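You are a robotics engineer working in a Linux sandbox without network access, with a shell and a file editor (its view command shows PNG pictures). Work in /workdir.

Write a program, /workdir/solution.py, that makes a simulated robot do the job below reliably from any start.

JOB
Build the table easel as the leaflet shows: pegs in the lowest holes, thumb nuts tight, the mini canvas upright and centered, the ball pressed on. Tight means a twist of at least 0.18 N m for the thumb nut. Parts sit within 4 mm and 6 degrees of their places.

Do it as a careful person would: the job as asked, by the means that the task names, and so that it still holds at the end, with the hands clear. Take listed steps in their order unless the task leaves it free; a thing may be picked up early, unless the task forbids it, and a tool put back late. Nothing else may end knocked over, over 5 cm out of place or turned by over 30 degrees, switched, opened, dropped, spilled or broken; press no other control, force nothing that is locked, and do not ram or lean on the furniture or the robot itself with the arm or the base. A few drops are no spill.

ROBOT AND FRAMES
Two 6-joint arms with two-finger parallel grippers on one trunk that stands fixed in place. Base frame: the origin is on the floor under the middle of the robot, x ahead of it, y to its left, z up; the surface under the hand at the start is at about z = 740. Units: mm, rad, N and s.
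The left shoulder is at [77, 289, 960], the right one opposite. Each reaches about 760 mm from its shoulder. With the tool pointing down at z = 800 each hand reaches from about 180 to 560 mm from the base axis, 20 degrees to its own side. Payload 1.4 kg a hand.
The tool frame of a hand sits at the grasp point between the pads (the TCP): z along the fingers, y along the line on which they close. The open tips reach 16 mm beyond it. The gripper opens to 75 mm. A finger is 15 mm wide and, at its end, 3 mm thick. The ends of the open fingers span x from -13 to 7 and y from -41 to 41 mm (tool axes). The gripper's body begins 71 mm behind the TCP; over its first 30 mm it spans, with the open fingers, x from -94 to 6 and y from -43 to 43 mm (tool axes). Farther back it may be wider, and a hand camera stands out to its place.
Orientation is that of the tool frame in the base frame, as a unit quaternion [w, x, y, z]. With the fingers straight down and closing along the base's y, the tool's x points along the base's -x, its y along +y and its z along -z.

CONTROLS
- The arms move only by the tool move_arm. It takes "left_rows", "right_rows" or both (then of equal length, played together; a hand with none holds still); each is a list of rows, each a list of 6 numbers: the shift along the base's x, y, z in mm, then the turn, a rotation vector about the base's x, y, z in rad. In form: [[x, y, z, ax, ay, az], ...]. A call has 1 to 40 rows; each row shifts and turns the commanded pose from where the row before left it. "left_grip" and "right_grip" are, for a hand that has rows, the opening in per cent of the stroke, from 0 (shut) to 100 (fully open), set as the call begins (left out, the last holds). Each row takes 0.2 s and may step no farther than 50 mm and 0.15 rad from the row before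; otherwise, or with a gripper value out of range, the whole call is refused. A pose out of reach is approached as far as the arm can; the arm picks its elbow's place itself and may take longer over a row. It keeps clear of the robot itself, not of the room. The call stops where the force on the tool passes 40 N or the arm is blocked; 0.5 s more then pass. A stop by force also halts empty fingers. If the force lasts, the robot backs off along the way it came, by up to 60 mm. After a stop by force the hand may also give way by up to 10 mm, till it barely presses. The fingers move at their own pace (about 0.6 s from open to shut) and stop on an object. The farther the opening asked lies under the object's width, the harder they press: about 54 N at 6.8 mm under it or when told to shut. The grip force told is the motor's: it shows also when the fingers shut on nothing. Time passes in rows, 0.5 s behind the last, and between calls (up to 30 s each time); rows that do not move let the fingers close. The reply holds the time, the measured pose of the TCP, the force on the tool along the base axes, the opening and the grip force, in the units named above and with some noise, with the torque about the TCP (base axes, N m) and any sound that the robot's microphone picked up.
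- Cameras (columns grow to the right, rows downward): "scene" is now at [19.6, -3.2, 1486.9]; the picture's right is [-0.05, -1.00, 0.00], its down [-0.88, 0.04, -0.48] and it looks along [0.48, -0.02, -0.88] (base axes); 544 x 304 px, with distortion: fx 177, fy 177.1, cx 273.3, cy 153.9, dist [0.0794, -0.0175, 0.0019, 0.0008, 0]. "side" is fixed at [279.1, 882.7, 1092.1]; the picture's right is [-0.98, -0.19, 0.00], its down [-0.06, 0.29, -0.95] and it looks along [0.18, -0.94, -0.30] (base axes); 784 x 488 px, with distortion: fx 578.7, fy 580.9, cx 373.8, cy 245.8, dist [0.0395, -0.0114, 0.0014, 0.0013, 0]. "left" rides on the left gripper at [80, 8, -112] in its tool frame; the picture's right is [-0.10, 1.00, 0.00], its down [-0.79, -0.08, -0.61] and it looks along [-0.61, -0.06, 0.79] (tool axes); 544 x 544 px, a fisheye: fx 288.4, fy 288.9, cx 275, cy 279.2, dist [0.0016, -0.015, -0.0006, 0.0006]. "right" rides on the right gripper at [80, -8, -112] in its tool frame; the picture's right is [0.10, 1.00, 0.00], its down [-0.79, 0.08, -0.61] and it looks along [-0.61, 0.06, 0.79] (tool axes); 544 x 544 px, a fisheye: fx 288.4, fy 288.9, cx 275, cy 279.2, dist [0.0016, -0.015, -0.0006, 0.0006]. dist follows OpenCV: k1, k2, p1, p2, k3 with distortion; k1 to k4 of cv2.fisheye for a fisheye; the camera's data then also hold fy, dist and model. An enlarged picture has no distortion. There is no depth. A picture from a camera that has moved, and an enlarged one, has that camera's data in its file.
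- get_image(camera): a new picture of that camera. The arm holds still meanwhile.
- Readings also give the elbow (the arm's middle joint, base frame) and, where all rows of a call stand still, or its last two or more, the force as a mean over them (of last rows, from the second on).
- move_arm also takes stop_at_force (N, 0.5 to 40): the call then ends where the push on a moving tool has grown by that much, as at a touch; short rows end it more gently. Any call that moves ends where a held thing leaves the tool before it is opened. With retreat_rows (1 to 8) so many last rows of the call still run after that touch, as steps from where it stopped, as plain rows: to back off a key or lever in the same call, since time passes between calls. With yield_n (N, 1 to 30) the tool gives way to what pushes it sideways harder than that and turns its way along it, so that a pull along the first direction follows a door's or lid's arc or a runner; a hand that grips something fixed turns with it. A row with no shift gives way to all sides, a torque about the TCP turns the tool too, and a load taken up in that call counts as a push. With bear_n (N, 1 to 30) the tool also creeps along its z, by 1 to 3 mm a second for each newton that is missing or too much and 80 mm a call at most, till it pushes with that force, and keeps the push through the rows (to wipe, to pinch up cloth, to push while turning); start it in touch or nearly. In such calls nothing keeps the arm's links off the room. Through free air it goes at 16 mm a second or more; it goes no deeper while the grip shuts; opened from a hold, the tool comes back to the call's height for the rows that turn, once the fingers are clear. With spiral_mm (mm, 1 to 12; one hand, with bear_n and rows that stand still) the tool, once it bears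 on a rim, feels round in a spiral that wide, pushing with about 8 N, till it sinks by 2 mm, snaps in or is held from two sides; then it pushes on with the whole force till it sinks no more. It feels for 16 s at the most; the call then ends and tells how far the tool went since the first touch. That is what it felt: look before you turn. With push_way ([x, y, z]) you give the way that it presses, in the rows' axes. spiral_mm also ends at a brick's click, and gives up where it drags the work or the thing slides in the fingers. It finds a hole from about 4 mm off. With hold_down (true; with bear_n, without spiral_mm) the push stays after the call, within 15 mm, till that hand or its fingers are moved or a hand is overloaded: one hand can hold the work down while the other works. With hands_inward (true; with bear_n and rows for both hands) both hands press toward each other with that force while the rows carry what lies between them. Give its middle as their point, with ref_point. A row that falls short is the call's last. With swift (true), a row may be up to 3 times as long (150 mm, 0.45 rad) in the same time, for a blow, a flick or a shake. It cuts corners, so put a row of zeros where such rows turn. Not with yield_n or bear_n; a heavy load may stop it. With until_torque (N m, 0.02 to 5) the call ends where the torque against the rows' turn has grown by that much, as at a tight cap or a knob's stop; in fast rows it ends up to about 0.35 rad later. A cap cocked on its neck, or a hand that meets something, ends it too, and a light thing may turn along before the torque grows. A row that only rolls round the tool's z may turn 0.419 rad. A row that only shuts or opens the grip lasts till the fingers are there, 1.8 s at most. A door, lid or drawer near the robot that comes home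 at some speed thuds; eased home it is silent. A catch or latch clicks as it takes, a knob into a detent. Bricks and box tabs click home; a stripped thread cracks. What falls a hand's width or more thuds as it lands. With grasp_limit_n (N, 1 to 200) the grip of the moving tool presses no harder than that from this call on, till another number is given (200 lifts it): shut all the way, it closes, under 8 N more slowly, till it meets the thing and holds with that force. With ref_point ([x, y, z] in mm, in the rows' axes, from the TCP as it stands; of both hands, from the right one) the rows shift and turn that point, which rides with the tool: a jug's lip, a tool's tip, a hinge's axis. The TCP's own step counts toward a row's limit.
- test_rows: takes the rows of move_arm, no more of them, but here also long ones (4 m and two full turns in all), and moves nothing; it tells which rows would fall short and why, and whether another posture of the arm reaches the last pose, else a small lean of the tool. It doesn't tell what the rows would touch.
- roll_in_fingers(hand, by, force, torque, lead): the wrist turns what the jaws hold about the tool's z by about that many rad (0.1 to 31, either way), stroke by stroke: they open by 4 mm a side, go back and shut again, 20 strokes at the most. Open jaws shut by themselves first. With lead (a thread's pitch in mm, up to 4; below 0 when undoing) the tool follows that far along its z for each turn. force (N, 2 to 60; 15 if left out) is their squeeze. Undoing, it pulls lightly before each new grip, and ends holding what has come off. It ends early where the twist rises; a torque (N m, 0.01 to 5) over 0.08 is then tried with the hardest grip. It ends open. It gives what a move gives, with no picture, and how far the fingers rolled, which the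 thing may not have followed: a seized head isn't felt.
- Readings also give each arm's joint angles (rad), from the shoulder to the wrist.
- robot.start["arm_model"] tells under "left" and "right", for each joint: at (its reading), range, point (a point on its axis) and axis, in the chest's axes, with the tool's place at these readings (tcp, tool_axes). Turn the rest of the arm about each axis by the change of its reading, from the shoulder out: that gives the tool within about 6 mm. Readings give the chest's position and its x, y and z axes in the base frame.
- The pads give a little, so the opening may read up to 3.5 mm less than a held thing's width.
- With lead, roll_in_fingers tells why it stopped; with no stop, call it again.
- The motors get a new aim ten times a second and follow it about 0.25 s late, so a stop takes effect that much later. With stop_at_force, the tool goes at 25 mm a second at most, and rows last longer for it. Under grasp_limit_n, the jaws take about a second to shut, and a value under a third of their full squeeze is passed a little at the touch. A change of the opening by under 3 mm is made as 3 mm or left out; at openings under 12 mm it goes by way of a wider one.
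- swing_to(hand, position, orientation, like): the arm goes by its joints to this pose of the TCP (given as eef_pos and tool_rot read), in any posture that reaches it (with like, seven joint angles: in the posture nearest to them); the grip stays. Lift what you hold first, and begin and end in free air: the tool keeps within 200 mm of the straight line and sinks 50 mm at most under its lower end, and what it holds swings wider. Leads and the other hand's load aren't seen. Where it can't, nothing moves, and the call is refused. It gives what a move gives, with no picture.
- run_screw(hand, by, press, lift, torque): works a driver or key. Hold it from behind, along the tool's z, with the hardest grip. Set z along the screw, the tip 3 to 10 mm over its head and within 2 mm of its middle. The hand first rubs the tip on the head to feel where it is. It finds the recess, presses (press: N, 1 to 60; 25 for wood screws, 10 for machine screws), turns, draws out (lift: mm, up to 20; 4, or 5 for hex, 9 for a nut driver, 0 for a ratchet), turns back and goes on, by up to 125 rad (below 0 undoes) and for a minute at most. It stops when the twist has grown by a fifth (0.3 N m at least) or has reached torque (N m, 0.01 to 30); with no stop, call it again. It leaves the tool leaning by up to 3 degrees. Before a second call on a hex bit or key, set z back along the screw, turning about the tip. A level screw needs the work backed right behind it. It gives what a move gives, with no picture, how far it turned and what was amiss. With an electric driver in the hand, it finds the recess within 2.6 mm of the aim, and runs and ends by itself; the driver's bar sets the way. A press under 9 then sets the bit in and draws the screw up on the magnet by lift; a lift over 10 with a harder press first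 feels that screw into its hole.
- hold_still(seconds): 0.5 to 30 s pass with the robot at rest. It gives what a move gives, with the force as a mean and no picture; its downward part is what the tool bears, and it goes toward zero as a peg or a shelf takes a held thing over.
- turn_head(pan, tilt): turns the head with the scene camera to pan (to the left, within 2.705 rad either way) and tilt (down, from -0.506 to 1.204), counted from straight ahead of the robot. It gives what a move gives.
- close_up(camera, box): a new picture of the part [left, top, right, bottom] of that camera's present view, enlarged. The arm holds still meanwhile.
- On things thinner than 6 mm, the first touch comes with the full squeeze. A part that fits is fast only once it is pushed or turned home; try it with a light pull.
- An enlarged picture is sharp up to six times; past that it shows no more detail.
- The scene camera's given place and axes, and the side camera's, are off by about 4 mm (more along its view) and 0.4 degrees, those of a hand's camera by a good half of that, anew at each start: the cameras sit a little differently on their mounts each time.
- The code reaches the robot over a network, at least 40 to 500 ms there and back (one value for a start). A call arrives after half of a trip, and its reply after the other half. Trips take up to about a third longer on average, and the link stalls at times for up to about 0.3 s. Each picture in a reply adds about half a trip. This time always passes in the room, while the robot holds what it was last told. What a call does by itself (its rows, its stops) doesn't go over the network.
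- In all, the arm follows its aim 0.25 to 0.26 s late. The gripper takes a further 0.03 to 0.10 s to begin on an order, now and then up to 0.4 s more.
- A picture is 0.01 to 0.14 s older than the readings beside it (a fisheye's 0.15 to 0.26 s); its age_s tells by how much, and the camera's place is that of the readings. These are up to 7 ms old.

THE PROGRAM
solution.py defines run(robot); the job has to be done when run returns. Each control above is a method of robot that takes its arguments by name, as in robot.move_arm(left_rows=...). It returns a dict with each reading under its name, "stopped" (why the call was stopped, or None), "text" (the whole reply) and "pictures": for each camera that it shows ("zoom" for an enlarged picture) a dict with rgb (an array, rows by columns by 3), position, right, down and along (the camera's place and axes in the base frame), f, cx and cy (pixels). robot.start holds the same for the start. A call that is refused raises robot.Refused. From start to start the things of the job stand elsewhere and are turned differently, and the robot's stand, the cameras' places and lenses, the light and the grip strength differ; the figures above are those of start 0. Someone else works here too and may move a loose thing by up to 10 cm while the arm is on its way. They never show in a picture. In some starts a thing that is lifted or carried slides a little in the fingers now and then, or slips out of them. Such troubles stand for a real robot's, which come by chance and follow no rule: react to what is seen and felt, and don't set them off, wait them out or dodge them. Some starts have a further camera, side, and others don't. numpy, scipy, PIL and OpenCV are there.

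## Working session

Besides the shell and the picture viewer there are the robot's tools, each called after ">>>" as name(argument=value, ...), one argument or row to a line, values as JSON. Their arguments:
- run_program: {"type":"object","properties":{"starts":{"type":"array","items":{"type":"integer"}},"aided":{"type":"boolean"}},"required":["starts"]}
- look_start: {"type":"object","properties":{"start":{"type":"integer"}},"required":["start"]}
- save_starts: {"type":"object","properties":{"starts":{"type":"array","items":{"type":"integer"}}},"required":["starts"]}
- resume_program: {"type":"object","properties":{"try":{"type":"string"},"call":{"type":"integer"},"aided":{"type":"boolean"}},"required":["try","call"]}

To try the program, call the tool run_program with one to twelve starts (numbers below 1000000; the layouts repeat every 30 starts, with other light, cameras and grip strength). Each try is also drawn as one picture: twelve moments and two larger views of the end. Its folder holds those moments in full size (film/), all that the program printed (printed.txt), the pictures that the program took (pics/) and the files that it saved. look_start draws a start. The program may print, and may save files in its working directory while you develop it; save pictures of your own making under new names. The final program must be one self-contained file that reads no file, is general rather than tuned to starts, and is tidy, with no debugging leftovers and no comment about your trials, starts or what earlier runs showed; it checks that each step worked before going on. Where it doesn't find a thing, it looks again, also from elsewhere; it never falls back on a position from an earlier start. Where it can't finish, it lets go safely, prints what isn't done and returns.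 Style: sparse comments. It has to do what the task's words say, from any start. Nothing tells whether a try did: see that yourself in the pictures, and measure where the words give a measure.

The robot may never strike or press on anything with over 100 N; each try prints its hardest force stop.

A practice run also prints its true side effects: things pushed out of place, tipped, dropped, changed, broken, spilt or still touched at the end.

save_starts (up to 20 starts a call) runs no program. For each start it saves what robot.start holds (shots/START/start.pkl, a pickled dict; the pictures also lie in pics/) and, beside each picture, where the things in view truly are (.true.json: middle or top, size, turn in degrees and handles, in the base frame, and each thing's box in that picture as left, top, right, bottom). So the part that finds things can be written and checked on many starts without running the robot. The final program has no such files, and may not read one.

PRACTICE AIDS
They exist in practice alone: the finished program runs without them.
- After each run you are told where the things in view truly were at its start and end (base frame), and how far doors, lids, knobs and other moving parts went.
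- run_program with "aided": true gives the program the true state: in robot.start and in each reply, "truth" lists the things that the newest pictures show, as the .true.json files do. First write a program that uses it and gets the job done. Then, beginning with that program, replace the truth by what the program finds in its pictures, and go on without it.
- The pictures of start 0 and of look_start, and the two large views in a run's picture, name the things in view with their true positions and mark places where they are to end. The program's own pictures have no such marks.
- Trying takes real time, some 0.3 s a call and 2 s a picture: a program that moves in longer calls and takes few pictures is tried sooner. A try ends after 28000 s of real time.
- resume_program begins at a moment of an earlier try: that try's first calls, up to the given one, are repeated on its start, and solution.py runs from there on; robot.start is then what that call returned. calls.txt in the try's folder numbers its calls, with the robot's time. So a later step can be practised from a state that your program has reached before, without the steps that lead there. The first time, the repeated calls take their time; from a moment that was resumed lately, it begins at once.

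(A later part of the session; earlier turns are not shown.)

```bash
cd /workdir && cat src/i_plot.py src/j_bench.py src/j_survey.py
```

```text
# ---------------------------------------------------------------- finding things on the table

CELL, CORNER = 1.5, np.array([120.0, -620.0])
GROUND = np.dstack(np.meshgrid(CORNER[0] + CELL * np.arange(560), CORNER[1] + CELL * np.arange(940), TABLE,
                               indexing="ij")).astype(np.float32)
HUES = {WOOD: (8, 28), BRASS: (8, 29), BROWN: (28, 39), RED: (39, 62), BLUE: (-178, -145)}
KIT = dict(base=1, ledge=1, rail=1, clamp=1, upright=2, mast=1, nut=2, ball=1, peg=2, block=1, canvas=1)

# The turns in which each part can rest on the table, the usual one first.
AS_IS, OVER, ON_BACK, ON_FRONT = (turn(EX, a * DEG) for a in (0, 180, -90, 90))
ON_SIDE = turn(EY, 90 * DEG)
RESTS = dict(upright=[ON_BACK, ON_SIDE], peg=[ON_BACK, AS_IS], ledge=[AS_IS, OVER, ON_BACK, ON_FRONT],
             rail=[AS_IS, ON_BACK], nut=[AS_IS, OVER, ON_BACK], mast=[ON_BACK, ON_SIDE], canvas=[AS_IS, ON_BACK, ON_FRONT],
             clamp=[AS_IS, OVER, ON_BACK, ON_FRONT, ON_SIDE, OVER @ ON_SIDE])


def resting(kind):
    turns = RESTS.get(kind, [AS_IS])
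    return [shift(z=TABLE - apply(R, SHAPES[kind].verts)[:, 2].min() * (kind != "base")) @ R for R in turns]


def grown(mask, cells):
    return cv2.dilate(mask.astype(np.uint8), cv2.getStructuringElement(cv2.MORPH_ELLIPSE, (2 * cells + 1,) * 2)) > 0


def closed(mask, cells):
    return ~grown(~grown(mask, cells), cells)


class Plot:
    """Pictures from one camera position, laid flat on the table and sorted by colour."""

    def __init__(self, views):
        self.views, self.eye = views, views[0].node.world()[:3, 3]
        rgb, self.unknown = np.zeros(GROUND.shape, np.float32), np.ones(GROUND.shape[:2], bool)
        for view in views:
            own = apply(inv(view.node.world()), GROUND.reshape(-1, 3)).reshape(GROUND.shape)
            uv = view.pixels(own).astype(np.float32)
            inside = ((uv > 0) & (uv < (view.w - 1, view.h - 1))).all(2) & (own[..., 2] > 0.3 * norm(own, axis=2))
            rgb[inside] = cv2.remap(view.smooth, uv, None, cv2.INTER_LINEAR)[inside]
            self.unknown &= ~inside
        middle = ~self.unknown & (np.abs(GROUND[..., 0] - 470) < 160) & (np.abs(GROUND[..., 1] - 100) < 500)
        dull = rgb[middle & (np.ptp(rgb, axis=2) < 0.25 * rgb.max(2)) & (rgb.max(2) > 50)]
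        rgb = cv2.GaussianBlur(rgb, (3, 3), 0.6) / (np.median(dull, 0) if len(dull) else 120)
        a, b = ((rgb[..., 0] - rgb[..., k]) / (rgb.sum(2) + 0.2) for k in (2, 1))
        vivid, hue, light = np.hypot(a, b), np.arctan2(b, a) / DEG, rgb.mean(2)
        self.tinted = {t: (vivid > 0.11) & (hue > low) & (hue < high) for t, (low, high) in HUES.items()}
        self.tinted[WHITE] = (vivid < 0.11) & (light > 1.33)
        self.tinted[BLACK] = light < 0.33
        self.grey = (vivid < 0.045) & (light > 0.78) & (light < 1.25)

    def cells(self, points):
        """Where points show on the plot, as column and row."""
        scale = (self.eye[2] - TABLE) / np.maximum(self.eye[2] - points[..., 2:], 20)
        return ((self.eye[:2] + (points[..., :2] - self.eye[:2]) * scale - CORNER) / CELL)[..., ::-1]

    def outline(self, hulls, T, size=GROUND.shape[:2], origin=0, step=1):
        mask = np.zeros(size, np.uint8)
        for hull in hulls:
            corners = ((self.cells(apply(T, hull)) - origin) / step * 8).round().astype(np.int32)
            cv2.fillConvexPoly(mask, cv2.convexHull(corners), 1, shift=3)
        return mask > 0

    def cover(self, body, margin=2):
        self.unknown |= grown(self.outline(body.shape.hulls, body.world()), margin)

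    def table_limits(self):
        """The x of the table's near edge, and the y of its right and left edges."""
        def run_end(share, start, way):
            bare = np.r_[share[start::way], 0] > 0.12
            return start + way * bare.argmin()

        near = run_end(self.grey[:, 180:720].mean(1), 230, -1)
        across = self.grey[near + 6:near + 260].mean(0)
        return CORNER[0] + CELL * near, *(CORNER[1] + CELL * run_end(across, 420, way) for way in (-1, 1))

    def leaflet(self):
        """A wedge behind the lower edge of the large white sheet."""
        _, labels, stats, _ = cv2.connectedComponentsWithStats(closed(self.tinted[WHITE] & ~self.unknown, 2).astype(np.uint8))
        if len(stats) < 2 or stats[1:, 4].max() < 2500:
            return None
        hull = cv2.convexHull(np.argwhere(labels == 1 + stats[1:, 4].argmax()).astype(np.int32))
        corners = CORNER + CELL * cv2.approxPolyDP(hull, 6, True)[:, 0]
        a, b = max(zip(corners, np.roll(corners, 1, 0)), key=lambda e: abs(e[0][1] - e[1][1]) - 0.8 * (e[0][0] + e[1][0]))
        along = unit(np.r_[b - a, 0])
        back = np.cross(along, EZ) * np.sign(along[1])
        ends = [np.r_[p, TABLE] + along * k for p, k in ((a, -12), (b, 12))]
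        return Node(np.eye(4), shape=Shape(WHITE).solid([p + back * d + EZ * z for p in ends
                                                         for d, z in ((-3, 0), (135, 275), (230, 0))]).done())

    def matches(self, hulls, rest, patch):
        """Poses in which the hulls' outline agrees with the patch, with scores of up to 1, the best first."""
        patch = closed(patch & ~self.unknown, 2)
        points = np.vstack(hulls)
        centre = (points.min(0) + points.max(0)) / 2
        radius, height = norm(points - centre, axis=1).max(), apply(rest, centre)[2]
        rest = moved(rest, -apply(rest, centre) * (1, 1, 0))
        step, found = 2 if radius > 60 else 1, []
        layers = [np.where(self.unknown, 0, np.where(patch, 1, np.where(self.tinted[BLACK], 0.3, -1))), patch]
        layers = [cv2.blur(m.astype(np.float32), (step, step))[::step, ::step] for m in layers]
        area = self.outline(hulls, shift(450) @ rest).sum()
        _, _, stats, middles = cv2.connectedComponentsWithStats(patch.astype(np.uint8))
        blobs = np.flatnonzero(stats[1:, 4] > 0.3 * area) + 1
        for i in sorted(blobs, key=lambda i: abs(math.log(stats[i, 4] / area)))[:5]:
            xy = self.eye[:2] + (CORNER + CELL * middles[i, ::-1] - self.eye[:2]) * (self.eye[2] - height) / (
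                self.eye[2] - TABLE)
            for yaw in np.linspace(0, 2 * math.pi, int(np.clip(radius / 4, 6, 30)) * 4, endpoint=False):
                found.append(self._slide(hulls, shift(*xy) @ turn(EZ, yaw) @ rest, height, layers, stats[i], step))
            if max(score for score, _ in found) > 0.8:
                break
        return sorted(found, key=lambda f: -f[0])

    def _slide(self, hulls, T, height, layers, stats, step):
        """Slides one outline over one blob."""
        spread = self.cells(apply(T, np.vstack(hulls))) / step
        origin = np.floor(spread.min(0)) - 4
        size = np.minimum(np.ceil(spread.max(0)) + 5 - origin, 500).astype(int)
        body = self.outline(hulls, T, size[::-1], origin * step, step)
        ring = grown(body, 4 // step + 1) & ~grown(body, 1)
        spare = np.maximum(size - stats[2:4] // step, 0) + 3
        low, span = stats[:2] // step - spare, stats[2:4] // step + 2 * spare
        window = np.float32([[1, 0, -low[0]], [0, 1, -low[1]]])
        inside, around = (cv2.matchTemplate(cv2.warpAffine(layer, window, tuple(span)), np.float32(m), cv2.TM_CCORR) / max(1, m.sum())
                          for layer, m in zip(layers, (body, ring)))
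        _, score, _, at = cv2.minMaxLoc(inside - 0.8 * around)
        d = (low + at - origin)[::-1] * step * CELL * (self.eye[2] - height) / (self.eye[2] - TABLE)
        return score, moved(T, (*d, 0))

    def find(self, kind, others):
        """The best likeness of a part among the patches that nothing explains yet, checked against the edges."""
        shape, tried = SHAPES[kind], []
        hulls = [h for h, tint in zip(shape.hulls, shape.tints) if tint == shape.tint]
        patch = self.tinted[shape.tint] | (self.tinted[BLUE] | self.tinted[BLACK]) * (kind == "canvas")
        for i, rest in enumerate(resting(kind)):
            found, poses = self.matches(hulls, rest, patch), []
            for score, T in found:
                if score > max(0.35, found[0][0] - 0.15) and len(poses) < 4 and not any(alike(kind, T, P) for P in poses):
                    poses.append(T)
                    thing = new_thing(kind, T, 3, 350 / shape.radius)
                    Fit(self.views, [thing], others, 9, 1)
                    fit = Fit(self.views, [thing], others, 4, 2)
                    log("   try", kind, i, round(score, 2), T[:2, 3], round(yaw_of(T) / DEG), round(fit.likeness(thing), 2))
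                    if fit.quality(thing) > 0.5:
                        tried.append((fit.likeness(thing) + score / 2 + 0.06 * (i == 0), thing))
        if tried:
            return new_thing(kind, max(tried, key=lambda t: t[0])[1].world(), 4, 0.7)
        return None

    def share(self, body, mask):
        """How much of the body's outline is in the mask."""
        return mask[self.outline(body.shape.hulls, body.world())].mean()


def alike(kind, A, B):
    """Whether two poses of a part differ by little, or only by a turn that leaves it the same."""
    if norm(apply(A, SHAPES[kind].centre) - apply(B, SHAPES[kind].centre)) > 12:
        return False
    same = (A[:3, :3] * B[:3, :3]).sum(0)
    same[0] = abs(same[0]) if kind in ("rail", "block", "upright", "mast") else same[0]
    return same[2] > 0.85 and (kind in ("peg", "nut", "ball") or same[0] > 0.85)


# ---------------------------------------------------------------- the workbench as the robot knows it

class Trouble(Exception):
    pass


def lying_play(T, across, angle):
    """Play of a thing that can only slide and spin on the table."""
    return np.kron(np.eye(2), T[:3, :3].T)[:, [0, 1, 5]] * (across, across, angle * DEG)


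def new_thing(kind, T, across=3.0, angle=2.0):
    thing = Node(T, shape=SHAPES[kind]).put(T, play=lying_play(T, across, angle))
    thing.kind, thing.doubted, thing.taken_from = kind, False, T
    return thing


def middle(thing):
    return apply(thing.world(), thing.shape.centre)


class Bench:
    def __init__(self, robot):
        self.robot, self.things, self.fixtures, self.reserved, self.failed_grips = robot, [], [], [], []
        self.edge = self.ends = self.head = self.tiles = self.overview_views = self.holder_home = None
        self.arms = [Arm(robot, hand) for hand in SIDE]
        self.rng = np.random.default_rng(1)

    def of_kind(self, kind):
        return [t for t in self.things if t.kind == kind]

    def base(self):
        return self.of_kind("base")[0]

    def other(self, arm):
        return self.arms[1 - self.arms.index(arm)]

    def space(self, arm, gap=None):
        load = None if arm.held is None else (arm.held.kind, arm.held.local())
        return Space(arm, self.other(arm), self.things + self.fixtures, arm.gap if gap is None else gap, load)

    def go(self, arm, q, gap=None, margins=(25, 12, 5)):
        space = self.space(arm, None if gap is None else max(gap, arm.gap))
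        for margin in margins:
            corners = space.route(q, margin)
            if corners:
                arm.follow(corners, gap)
                if arm.stopped:
                    raise Trouble(f"the {arm.hand} arm was stopped: {arm.stopped}")
                return
        raise Trouble(f"no free way for the {arm.hand} arm")

    def park(self, arm):
        if np.abs(arm.q - PARKED - arm.offset).max() > 0.1:
            self.go(arm, PARKED + arm.offset)

    def hands(self):
        return [part for arm in self.arms for part in (arm.fingers, arm.body)]

    def fit(self, arm, views, targets, reach, rounds=3):
        return Fit(views, targets, self.things + self.hands(), reach, rounds)

    def in_sight(self, view, things):
        seen = apply(inv(view.node.world()), [middle(t) for t in things])
        return [t for t, p in zip(things, seen) if p[2] > 0.62 * norm(p) and norm(p) < 550]

    def aim_camera(self, arm):
        """Finds how the camera sits on its mount from where the fingers show."""
        view = arm.full_view
        for _ in range(3):
            fit = Fit([view], [arm.fingers], reach=11, rounds=4)
            if fit.quality(arm.fingers) > 0.7:
                fit.keep(arm.lens)
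                break
            arm.lens.x[:] = 0
            arm.follow([PARKED + self.rng.uniform(-0.4, 0.4) * np.eye(6)[5]])
            view = arm.snap()
            arm.tool.loosen()
        arm.lens.loosen()

    def viewpoints(self, arm, point, count, near, far, rise=1.0):
        """Random joint angles from which the hand's camera sees the point."""
        rng = self.rng
        away = np.c_[rng.normal(size=(count, 2)), np.full(count, rise)]
        away /= norm(away, axis=1, keepdims=True)
        angles = np.c_[np.arctan2(-away[:, 1], -away[:, 0]), np.arccos(-away[:, 2]), rng.uniform(0, 7, count)]
        aside = np.c_[-rng.uniform(0.25, 0.6, count), rng.uniform(-0.4, 0.4, count)]
        C = np.tile(np.eye(4), (count, 1, 1))
        C[:, :3, :3] = (Rotation.from_euler("ZYZ", angles) * Rotation.from_euler("XY", aside)).as_matrix()
        C[:, :3, 3] = point + away * rng.uniform(near, far, (count, 1))
        q, room = arm.joints(C @ inv(arm.lens.T))
        return q[room > 0.15]

    def calibrate(self, arm):
        """Learns the arm's errors by looking at the larger parts from the most telling postures."""
        base = self.of_kind("base")[0]
        marks = [t for t in self.things if t.kind in ("base", "ledge", "rail", "mast", "upright")]
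        good = 0
        for _ in range(20):
            mark = base if good < 5 else min(marks, key=lambda t: self.rng.uniform(0, 250) - SIDE[arm.hand] * middle(t)[1])
            q = self.viewpoints(arm, middle(mark), 500, 220, 380)[:60]
            q = q[self.space(arm).gaps(q) >= FAR] if len(q) else q
            if not len(q):
                continue
            J = arm.slopes(q) / (np.sqrt(np.diag(SCATTER)))[:, None]
            gain = np.linalg.slogdet(np.eye(6) + J @ arm.cov @ np.swapaxes(J, 1, 2))[1]
            self.go(arm, q[np.argmax(gain - 0.6 * np.abs(q - arm.q).max(1))], margins=(FAR - 1, 30))
            view = arm.snap()
            doubt = 4 * math.sqrt(np.trace(arm.tool.play[:3] @ arm.tool.play[:3].T)) + 3
            self.fit(arm, [view], [mark], min(45, 1.5 * doubt), 2)
            seen = self.in_sight(view, self.things)
            fit = self.fit(arm, [view], seen, 7)
            log("calibrate", arm.hand, mark.kind, round(doubt, 1), [(t.kind, round(float(fit.quality(t)), 2)) for t in seen],
                arm.tool.play @ arm.tool.x / MM_DEG)
            if fit.quality(mark) > 0.6:
                for t in seen:
                    if t.x.size and fit.quality(t) > 0.6:
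                        fit.keep(t)
                arm.learn(fit)
                good += 1
            for t in seen:
                t.x[:] = 0
            if good == 8:
                return
        if good < 3:
            raise Trouble(f"the {arm.hand} hand's camera can't make out the parts")


# ---------------------------------------------------------------- keeping track of where things are

CUBE = np.array([(x, y, z) for x in (-1, 1) for y in (-1, 1) for z in (-1, 1)], float)
STAND = SHAPES["holder"].hulls + [hull + (0, 0, 6) for hull in SHAPES["canvas"].hulls]


class Surveyor(Bench):
    def aim_head(self, pan):
        self.robot.turn_head(pan=pan, tilt=1.07)
        whole = View(self.robot.get_image(camera="scene")["pictures"]["scene"])
        uv = whole.project([(x, y, TABLE) for x in (170, 900) for y in (-560, 740)])
        low, high = np.maximum(uv.min(0), 4), np.minimum(uv.max(0), (whole.w - 5, whole.h - 5))
        half = (high - low) / 2
        self.tiles = [[int(v) for v in np.r_[low + half * k - 4, low + half * k + half + 4]]
                      for k in ((0, 0), (0, 1), (1, 0), (1, 1))]
        self.head = Node(whole.T)

    def overview(self):
        for arm in self.arms:
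            self.park(arm)
        self.overview_views = [View(self.robot.close_up(camera="scene", box=box)["pictures"]["zoom"]) for box in self.tiles]
        for view in self.overview_views:
            view.node = self.head
        return Plot(self.overview_views)

    def mask_room(self, plot, beyond=0):
        plot.unknown |= ((GROUND[..., 0] < self.edge - beyond) | (GROUND[..., 1] < self.ends[0])
                         | (GROUND[..., 1] > self.ends[1]))
        for body in self.fixtures + self.hands():
            plot.cover(body, 0)
        plot.unknown |= plot.outline(PLATFORM.shape.hulls[:1], np.eye(4))
        for arm in self.arms:
            balls = limb_balls(arm, *arm.links(arm.q[None])[:2])[0]
            plot.unknown |= plot.outline([c + 0.7 * r * CUBE for c, r in zip(balls, LIMB_RADII) if c[2] + r < plot.eye[2]],
                                         np.eye(4))

    def first_survey(self):
        for pan in (0, 0.2, -0.2):
            self.things, self.fixtures = [], []
            self.aim_head(pan)
            plot = self.overview()
            self.edge, *self.ends = plot.table_limits()
            self.mask_room(plot)
            self.find_stand(plot)
            self.fixtures = [body for body in [plot.leaflet()] if body]
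            self.mask_room(plot)
            self.find_missing(plot)
            if self.of_kind("base") and self.of_kind("holder"):
                return
        raise Trouble("the base or the canvas holder can't be found")

    def find_stand(self, plot):
        """Finds the canvas standing in its holder."""
        found = plot.matches(STAND, shift(z=TABLE), plot.tinted[BLUE] | plot.tinted[BLACK] | plot.tinted[WHITE])
        log("stand", found and found[0][0])
        if not found or found[0][0] < 0.5:
            return False
        T = found[0][1]
        facing = np.sign((plot.eye - T[:3, 3]) @ T[:3, 1])
        face = plot.outline([np.array([(x, 9 * facing, z) for x in (-80, 80) for z in (45, 140)])], T)
        painted = (plot.tinted[BLUE] | plot.tinted[BLACK])[face].mean() > 0.4
        T = T @ turn(EZ, math.pi * (painted == (facing > 0)))
        stand = [new_thing("holder", T, 5, 2), new_thing("canvas", T @ shift(z=6), 5, 2)]
        fit = Fit(plot.views, stand, [], 10)
        if self.things and fit.quality(stand[1]) < 0.6:
            return False
        self.things = [t for t in self.things if t.kind not in ("holder", "canvas")] + stand
        for thing in stand:
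            thing.put(thing.local(), play=lying_play(T, 4, 1.5))
            plot.cover(thing, 4)
        return True

    def missing(self):
        return [kind for kind, n in KIT.items() for _ in range(n - len(self.of_kind(kind)))]

    def find_missing(self, plot):
        for kind in self.missing():
            thing = plot.find(kind, self.things + self.hands())
            log("found", kind, thing and middle(thing))
            if thing:
                self.things.append(thing)
                plot.cover(thing)

    def align_head(self):
        """Brings the first survey into line with what the hands have seen since."""
        self.head.loosen([5, 5, 6, 0.6, 0.6, 0.6])
        for reach in (16, 5):
            fit = Fit(self.overview_views, self.things, [], reach, 2)
        log("head", self.head.play @ self.head.x / MM_DEG, [round(fit.quality(t), 2) for t in self.things])
        for node in fit.nodes:
            fit.keep(node)
        self.head.loosen()

    def confirm(self, plot, group):
        """Checks that a thing, with what hangs on it, is where it was thought to be or hidden from view."""
        thing = group[0]
        if np.mean([plot.share(t, plot.unknown) for t in group]) > 0.6:
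            return not thing.doubted
        for t in group[1:]:
            t.loosen()
        thing.put(thing.local(), play=lying_play(thing.local(), 4, 400 / thing.shape.radius))
        for reach in (10, 4):
            fit = Fit(plot.views, group, self.things + self.hands(), reach, 2)
        tinted = plot.share(thing, plot.tinted[thing.shape.tint] | plot.tinted[BLACK] | plot.unknown)
        log("confirm", thing.kind, round(fit.quality(thing), 2), round(tinted, 2))
        good = fit.quality(thing) > (0.8 if thing.doubted else 0.62) and (tinted > 0.6 or len(group) > 1 or thing.kind == "canvas")
        thing.put(thing.local() if good else thing.T, play=lying_play(thing.T, 3, 1))
        return good

    def survey(self):
        """Looks over the table again and finds what has moved."""
        plot = self.overview()
        self.mask_room(plot)
        lying = [t for t in self.things if t.parent is None]
        if all(t in lying for t in self.of_kind("canvas")) and self.find_stand(plot):
            lying = [t for t in lying if t in self.things]
        for thing in sorted(lying, key=lambda t: -t.shape.radius):
            group = [thing] + [t for t in self.things if t.parent is thing]
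            if not self.confirm(plot, group):
                if len(group) > 1 or thing.kind == "holder":
                    self.relocate(plot, group)
                else:
                    self.things.remove(thing)
                    continue
            thing.doubted = False
            for t in group:
                plot.cover(t)
        self.find_missing(plot)
        self.search()

    def relocate(self, plot, group):
        hulls = [apply(inv(group[0].world()) @ t.world(), hull) for t in group for hull in t.shape.hulls]
        patch = np.any([plot.tinted[t.shape.tint] for t in group], 0) | plot.tinted[BLUE] * (len(group) > 10)
        found = plot.matches(hulls, shift(z=TABLE), patch)
        if found and found[0][0] > 0.5:
            group[0].put(found[0][1])
            self.confirm(plot, group)

    def search(self):
        """Looks with the hands into the places that the head can't see."""
        xs, ys = np.meshgrid(np.arange(self.edge - 30, 800, 22), np.arange(self.ends[0] + 10, self.ends[1], 22))
        ground = np.c_[xs.ravel(), ys.ravel(), np.full(xs.size, TABLE + 7)]
        bodies = self.things + self.fixtures + [PLATFORM]
        ground = ground[np.min([b.shape.distance(apply(inv(b.world()), ground)) for b in self.fixtures + [PLATFORM]], 0) > 0]
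        need = np.where(in_view(self.head.world(), ground, bodies + self.hands(), 0), 0.02, 1.0)
        for _ in range(8):
            if not set(self.missing()) - {"block"}:
                return
            options = []
            for arm in self.arms:
                aims = ground[self.rng.choice(len(ground), 12, p=need / need.sum())]
                q = np.vstack([self.viewpoints(arm, aim, 120, 260, 420, 1.5)[:6] for aim in aims])
                for qi in q[self.space(arm).gaps(q) > 35] if len(q) else []:
                    C = arm.links(qi)[2] @ arm.lens.T
                    seen = in_view(C, ground, bodies + [Node(C @ inv(arm.lens.T), shape=arm.fingers.shape)], 0.7)
                    seen &= norm(ground - C[:3, 3], axis=1) < 480
                    options.append((need @ seen, arm, qi, seen))
            _, arm, q, seen = max(options, key=lambda o: o[0])
            self.go(arm, q)
            view = arm.snap()
            arm.tool.loosen()
            plot = Plot([view])
            self.mask_room(plot, 40)
            for thing in self.things:
                plot.cover(thing, 4)
            self.find_missing(plot)
            need[seen] *= 0.05
            self.park(arm)


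def in_view(C, points, bodies, cone):
    own = apply(inv(C), points)
    depth = norm(own, axis=1)
    return (first_hit(bodies, C, own / depth[:, None])[0] > depth - 2) & (own[:, 2] > cone * depth)
```

```bash
cd /workdir && cat src/k_handle.py
```

```text
# ---------------------------------------------------------------- taking and putting down

NEVER = 1e3
HOVER = 50.0


def strain(value, ample, least):
    """A cost that grows as a margin shrinks from ample to least."""
    return np.where(value < least, NEVER, 4 * (np.maximum(0, ample - value) / (ample - least)) ** 2)


def skew_of(coming, shut):
    return np.arccos(np.clip((coming[..., :3, 1] * shut[..., :3, 1]).sum(-1), -1, 1))


def opening(coming, shut, width):
    return np.minimum(75.0, width + 15 + 8 * np.round(5 * skew_of(coming, shut)))


class Plan:
    def __init__(self, cost, arm, coming, shut, width, goal):
        self.cost, self.arm, self.coming, self.shut, self.width, self.goal = cost, arm, coming, shut, width, goal
        self.gap = float(opening(coming, shut, width))


class Handler(Surveyor):
    def reach_cost(self, arm, T):
        """The cost of runs of tool poses (last axis but two) for the arm's joints."""
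        q, room = arm.joints(T)
        jump = np.abs(np.diff(q, axis=-2)).max((-1, -2)) > 0.9
        return strain(room.min(-1), 0.25, 0.03) + NEVER * jump

    def room_cost(self, arm, T, gaps, bodies, least=1):
        """The cost of runs of tool poses for what they pass close to."""
        cost = np.zeros(len(T))
        for gap in np.unique(gaps):
            runs = T[gaps == gap]
            flat = runs.reshape(-1, 4, 4)
            clear = np.minimum(hand_gaps(flat, gap, bodies + [PLATFORM], 5),
                               Space(arm, None, bodies, gap).limbs(arm.joints(flat)[0]) + 4)
            cost[gaps == gap] = strain(clear.reshape(len(runs), -1).min(1), 7, least)
        return cost

    def approach(self, T):
        """Tool poses on the way down to grips T."""
        away = -0.6 * T[..., :3, 2] + 0.4 * EZ
        return np.stack([moved(T, away * s) for s in (0, 20, HOVER)], -3)

    def pick_costs(self, arm, thing, coming, gaps, cost, bodies=None):
        """What grips cost for taking a part; those that can't beat the best found count as impossible."""
        T, found = thing.world(), np.full(len(cost), NEVER)
        runs = self.approach(T @ coming)
        cost = cost + self.reach_cost(arm, runs)
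        for failed in self.failed_grips:
            d = gap_between(failed, runs[:, 0])
            cost += 5 * ((norm(d[:, :3], axis=1) < 25) & (norm(d[:, 3:], axis=1) < 0.4))
        bodies = [t for t in bodies or self.things if t is not thing] + self.fixtures
        order = np.argsort(cost)[:(cost < NEVER).sum()]
        for k in np.split(order, range(120, len(order), 120)):
            if not k.size or found.min() < cost[k[0]] + 1:
                break
            found[k] = cost[k] + self.room_cost(arm, runs[k], gaps[k], bodies)
            wide = gaps[k].min() if thing.kind == "base" else 75
            found[k] += strain(hand_gaps(runs[k, 0], wide, [Node(T, shape=thing.shape)], NEVER), 4, 0)
            for step, beyond in ((1, 20), (2, HOVER)):
                sight_line = np.linspace(arm.lens.T[:3, 3], beyond * EZ, 16)
                found[k] += 7 * (cloud_gaps(sight_line, np.zeros(16), runs[k, step], bodies + [PLATFORM]) < 2)
        return found

    def taking_cost(self, thing, bodies=None):
        coming, shut, width, dislike = grips_for(thing, True)
        return min(self.pick_costs(arm, thing, coming, opening(coming, shut, width), dislike, bodies).min()
                   for arm in self.arms)

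    def spots(self, thing, T=None):
        """Free places on the table and how cramped they are, with the part lying as it does now or as at T."""
        T = thing.world() if T is None else T
        T = moved(T, -apply(T, thing.shape.centre) * (1, 1, 0))
        bodies = [t for t in self.things if t is not thing] + self.fixtures + self.reserved
        spots, clear = np.zeros((0, 4, 4)), np.zeros(0)
        for _ in range(12):
            places = self.rng.uniform((self.edge + 30, -450, 0), (600, 560, 2 * math.pi), (600, 3))
            more = np.array([shift(x, y) @ turn(EZ, a) @ T for x, y, a in places])
            covered = apply(more, CLOUDS[thing.kind][::4])
            border = np.minimum(covered[..., :2].min(1) - (self.edge, self.ends[0]), self.ends[1] - covered[..., 1:2].max(1))
            more = more[border.min(1) > (70 if thing.kind in ("peg", "ball") else 10)]
            gaps = part_gaps(thing.kind, more, bodies, table=False)
            spots, clear = np.concatenate([spots, more[gaps > 10]]), np.r_[clear, gaps[gaps > 10]]
            if len(spots) > 200:
                break
        if not len(spots):
            raise Trouble(f"there is no room to put the {thing.kind} down")
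        return spots, strain(clear, FAR, 10) / 2

    def look_at(self, arm, thing, reach, either_way=False):
        """Finds a lying part exactly; with either_way it may also lie end for end."""
        T, centre = thing.world(), middle(thing)
        view = arm.snap(centre + (thing.shape.radius + reach + 8) * OCTAHEDRON)
        rivals = [T, shift(*centre) @ turn(EZ, math.pi) @ shift(*-centre) @ T][:1 + either_way]
        likeness = []
        for rival in rivals + [None]:
            if rival is None:
                best = int(np.argmax(likeness))
                if best == len(rivals) - 1:
                    break
            arm.loosen()
            start = rivals[best] if rival is None else rival
            thing.put(start, play=lying_play(start, reach / 3, reach * 15 / thing.shape.radius + 1))
            self.fit(arm, [view], [thing], reach, 2)
            fit = self.fit(arm, [view], [thing], 4, 2)
            likeness.append(fit.likeness(thing) + 0.02 * (rival is T))
        log("look", thing.kind, round(fit.quality(thing), 2), np.round(likeness, 2), thing.play @ thing.x / MM_DEG, arm.tool.play @ arm.tool.x / MM_DEG)
        if fit.quality(thing) < 0.55:
            show(fit, [view])
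            thing.put(T).doubted = True
            raise Trouble(f"the {thing.kind} isn't where it was")
        fit.keep(thing)
        arm.learn(fit)
        if best:
            raise Trouble(f"the {thing.kind} lies the other way round")

    def check_hold(self, arm):
        """Finds how the part sits in the fingers."""
        thing = arm.held
        if arm.gap > 2:
            view = arm.snap(apply(arm.T, (10, 0, 10) + min(thing.shape.radius + 25, 110) * OCTAHEDRON))
            arm.tool.loosen()
            for slip in (2, 7, 16):
                self.hold(arm, thing, inv(thing.T), slip)
                self.fit(arm, [view], [thing], 3 * slip, 2)
                fit = self.fit(arm, [view], [thing], 3, 2)
                log("hold", thing.kind, round(fit.quality(thing), 2), thing.play @ thing.x / MM_DEG, arm.gap)
                if fit.quality(thing) > 0.72 - 0.012 * slip:
                    fit.keep(thing)
                    return
            show(fit, [view])
            thing.x[:] = 0
        raise Trouble(f"the {thing.kind} isn't in the fingers as it should be")

    def hold(self, arm, thing, shut, slip=2.0):
        """Hangs the part on the tool; the pads leave it little play across themselves."""
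        spread = (slip, 0.4, slip, 1.2, 1.5 * slip, 1.2) * MM_DEG
        thing.put(inv(shut), arm.tool).loosen(np.kron(np.eye(2), shut[:3, :3]) * spread, apply(shut, (0, 0, PAD)))
        arm.held = thing

    def pick(self, thing, plan):
        arm = plan.arm
        self.park(self.other(arm))
        self.failed_grips.append(thing.world() @ plan.coming)
        self.go(arm, arm.joints(self.approach(thing.world() @ plan.coming)[-1])[0], plan.gap)
        self.look_at(arm, thing, 14, thing.kind in ("mast", "upright", "ledge", "clamp", "peg"))
        arm.slide(self.approach(thing.world() @ plan.coming)[1], trust=0.4)
        self.look_at(arm, thing, 5)
        arm.slide(thing.world() @ plan.coming, 6, stop_at_force=14)
        log("at grip", gap_between(thing.world() @ plan.coming, arm.T) / MM_DEG, arm.stopped, arm.force)
        if norm(gap_between(thing.world() @ plan.coming, arm.T)[:3]) > 7:
            raise Trouble(f"the fingers don't get down to the {thing.kind}")
        thing.taken_from = thing.world()
        if thing.kind == "canvas":
            self.unrack(thing, plan)
        else:
            self.close_on(thing, plan)
            arm.slide(moved(arm.T, 22 * EZ), 8)
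        self.check_hold(arm)
        self.failed_grips.pop()

    def close_on(self, thing, plan):
        arm = plan.arm
        arm.set_gap(0)
        log("shut", arm.gap, plan.width, arm.force)
        if abs(arm.gap + 1 - plan.width) > 3.5:
            arm.set_gap(plan.gap)
            raise Trouble(f"the fingers missed the {thing.kind}")
        self.hold(arm, thing, plan.shut)

    def unrack(self, thing, plan):
        """Tips the canvas flat between the pads, and draws it near enough to lift it straight out of its holder."""
        def first_in_reach(poses, rise):
            runs = np.array([[P @ shift(z=z) @ plan.shut for z in (0, rise)] for P in poses])
            return poses[np.minimum(arm.joints(runs)[1].min(1), 0.1).argmax()]

        arm, T, far = plan.arm, thing.world(), np.sign(plan.coming[1, 2].round(2))
        holder, edge = self.of_kind("holder")[0], shift(0, -35 * far, -6)
        tipped = first_in_reach([T @ edge @ turn(EX, far * a * DEG) @ inv(edge) for a in range(30)], 0)
        drawn = first_in_reach([T @ shift(y=-far * s) for s in range(0, 160, 4)], 42)
        log("UNRACK", far, gap_between(T, tipped) / MM_DEG, gap_between(T, drawn)[:3])
        arm.slide(tipped @ plan.shut, 6)
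        self.close_on(thing, plan)
        if self.holder_home is None:
            self.holder_home = holder.world()
        holder.put(drawn @ inv(T) @ holder.world())
        for step in (shift(0, -6 * far, 2), shift(z=2), shift(z=42)):
            arm.slide(drawn @ step @ plan.shut, 6, trust=0)

    def lane(self):
        """The strip of table over which the canvas may have to be drawn."""
        T = self.of_kind("holder")[0].world()
        y = min(apply(inv(T), [arm.links(arm.q)[0][0] for arm in self.arms]), key=norm)[1]
        return Node(T, shape=Shape(GREY).box((-118, 118), (0, np.sign(y) * max(45, abs(y) - 475)), (0, 60)).done())

    def restore_holder(self):
        """Pushes the canvas holder back to where it stood, with the tips of the open fingers."""
        holder, home = self.of_kind("holder")[0], self.holder_home
        for _ in range(3):
            d = gap_between(holder.world(), home)
            log("HOLDER", d / MM_DEG)
            if norm(d[:2]) < 22 and abs(d[5]) < 15 * DEG:
                return
            way = np.sign(d[:3] @ home[:3, 1]) * EY
            tips = np.array([frame(-41 * way + 14 * EZ, rot(np.cross(way, EZ) * a * DEG) @ -EZ, k * EX) @ shift(z=-16)
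                             for a in (20, 30, 40, 48) for k in (-1, 1)])
            above = shift(*(40 * EZ - 15 * way))
            runs = np.stack([T @ tips for T in (holder.world() @ above, *line(holder.world() @ shift(*-12 * way), home, 3))], 1)
            bodies = [t for t in self.things if t is not holder] + self.fixtures
            costs = [self.reach_cost(arm, runs) + self.room_cost(arm, runs, np.full(len(runs), 70), bodies)
                     + strain(hand_gaps(runs[:, 1], 70, [holder]), 14, 3) for arm in self.arms]
            a, g = np.unravel_index(np.argmin(costs), np.shape(costs))
            arm = self.arms[a]
            if costs[a][g] >= NEVER:
                break
            self.park(self.other(arm))
            self.go(arm, arm.joints(runs[g, 0])[0], 70)
            self.look_at(arm, holder, 25)
            arm.slide(holder.world() @ shift(*-12 * way) @ tips[g], 8)
            arm.slide(home @ tips[g], 6, stop_at_force=18)
            holder.put(arm.T @ inv(tips[g]) @ shift(*-way * 2))
            holder.put(shift(*holder.T[:2, 3], TABLE) @ turn(EZ, yaw_of(holder.T)))
            arm.slide(holder.world() @ above @ tips[g], 8)
            self.look_at(arm, holder, 15)
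        raise Trouble("the canvas holder isn't back in its place")

    def withdraw(self, arm):
        """Backs the hand out in a straight line, as far as it takes to have room."""
        space, steps, best = self.space(arm), np.arange(0, 161, 8.0), (-NEVER, None)
        ways = [-arm.T[:3, 2], EZ, EZ - arm.T[:3, 2], *(self.rng.normal(size=(24, 3)) - arm.T[:3, 2])]
        for i, way in enumerate(map(unit, ways)):
            if i > 2 and best[0] > 12:
                break
            run = np.array([moved(arm.T, way * s) for s in steps])
            q, room = arm.joints(run)
            clear = space.gaps(q)
            fine = np.cumprod((room > 0.02) & (clear > min(2, clear[0] - 1))).astype(bool)
            merit = np.where(fine, np.minimum(clear, 22) - steps / 40 + np.minimum(steps, 32) / 8, -NEVER)
            best = max(best, (merit.max(), run[merit.argmax()]), key=lambda b: b[0])
        if best[1] is not None:
            arm.slide(best[1], 8)

    def let_go(self, arm, parent=None):
        """Takes the strain off the arm, and opens in two steps so that nothing is sent rolling."""
        thing, T, width = arm.held, arm.held.world(), arm.gap
        arm.slide(arm.T, rest=0, trust=0)
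        for more in (5, 13):
            arm.set_gap(min(75, width + more))
        arm.held = None
        return thing.put(T if parent is None else inv(parent.world()) @ T, parent)

    def put_down(self, arm, T):
        thing = arm.held
        self.go(arm, arm.joints(moved(T, 25 * EZ) @ inv(thing.local()))[0])
        self.check_hold(arm)
        arm.slide(moved(T, 6 * EZ) @ inv(thing.local()), rest=0, trust=0.4)
        arm.slide(moved(T, -1 * EZ) @ inv(thing.local()), 3, stop_at_force=12, trust=0)
        log("put", arm.stopped, arm.force, gap_between(T, thing.world()) / MM_DEG)
        self.let_go(arm).put(T, play=lying_play(T, 3, 3))
        self.withdraw(arm)

    def transfer_plan(self, thing, spots, spot_costs, rough=True):
        """The best grip that takes a part from where it lies to one of the spots."""
        coming, shut, width, dislike = grips_for(thing, rough)
        bodies, plans = [t for t in self.things if t is not thing] + self.fixtures, []
        for arm in self.arms:
            runs = self.approach(spots[:, None] @ shut)
            there = self.reach_cost(arm, runs) + spot_costs[:, None]
            here = self.pick_costs(arm, thing, coming, opening(coming, shut, width), dislike + there.min(0)) - there.min(0)
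            total = here + there
            s, g = np.unravel_index(np.argsort(total, axis=None)[:150], total.shape)
            s, g = s[total[s, g] < NEVER / 2], g[total[s, g] < NEVER / 2]
            cost = total[s, g] + self.room_cost(arm, runs[s, g], np.minimum(75, width[g] + 13), bodies)
            plans += [Plan(c, arm, coming[j], shut[j], width[j], spots[i]) for c, i, j in zip(cost, s, g) if c < NEVER]
        return min(plans, key=lambda p: p.cost, default=None)

    def seat_costs(self, arm, seat, thing, shut, width, beam, least=1):
        """For each grip, the cost of the best of the seat's poses, and that pose."""
        runs, grip, which = seat.runs(shut, width)
        cost = self.reach_cost(arm, beam @ runs)
        k = cost < NEVER
        bodies = [t for t in self.things if t is not thing] + self.fixtures
        cost[k] += self.room_cost(arm, beam @ runs[k], np.minimum(75, width[grip[k]] + 10), bodies, least)
        return cost[which].min(1), seat.poses[cost[which].argmin(1)]
```

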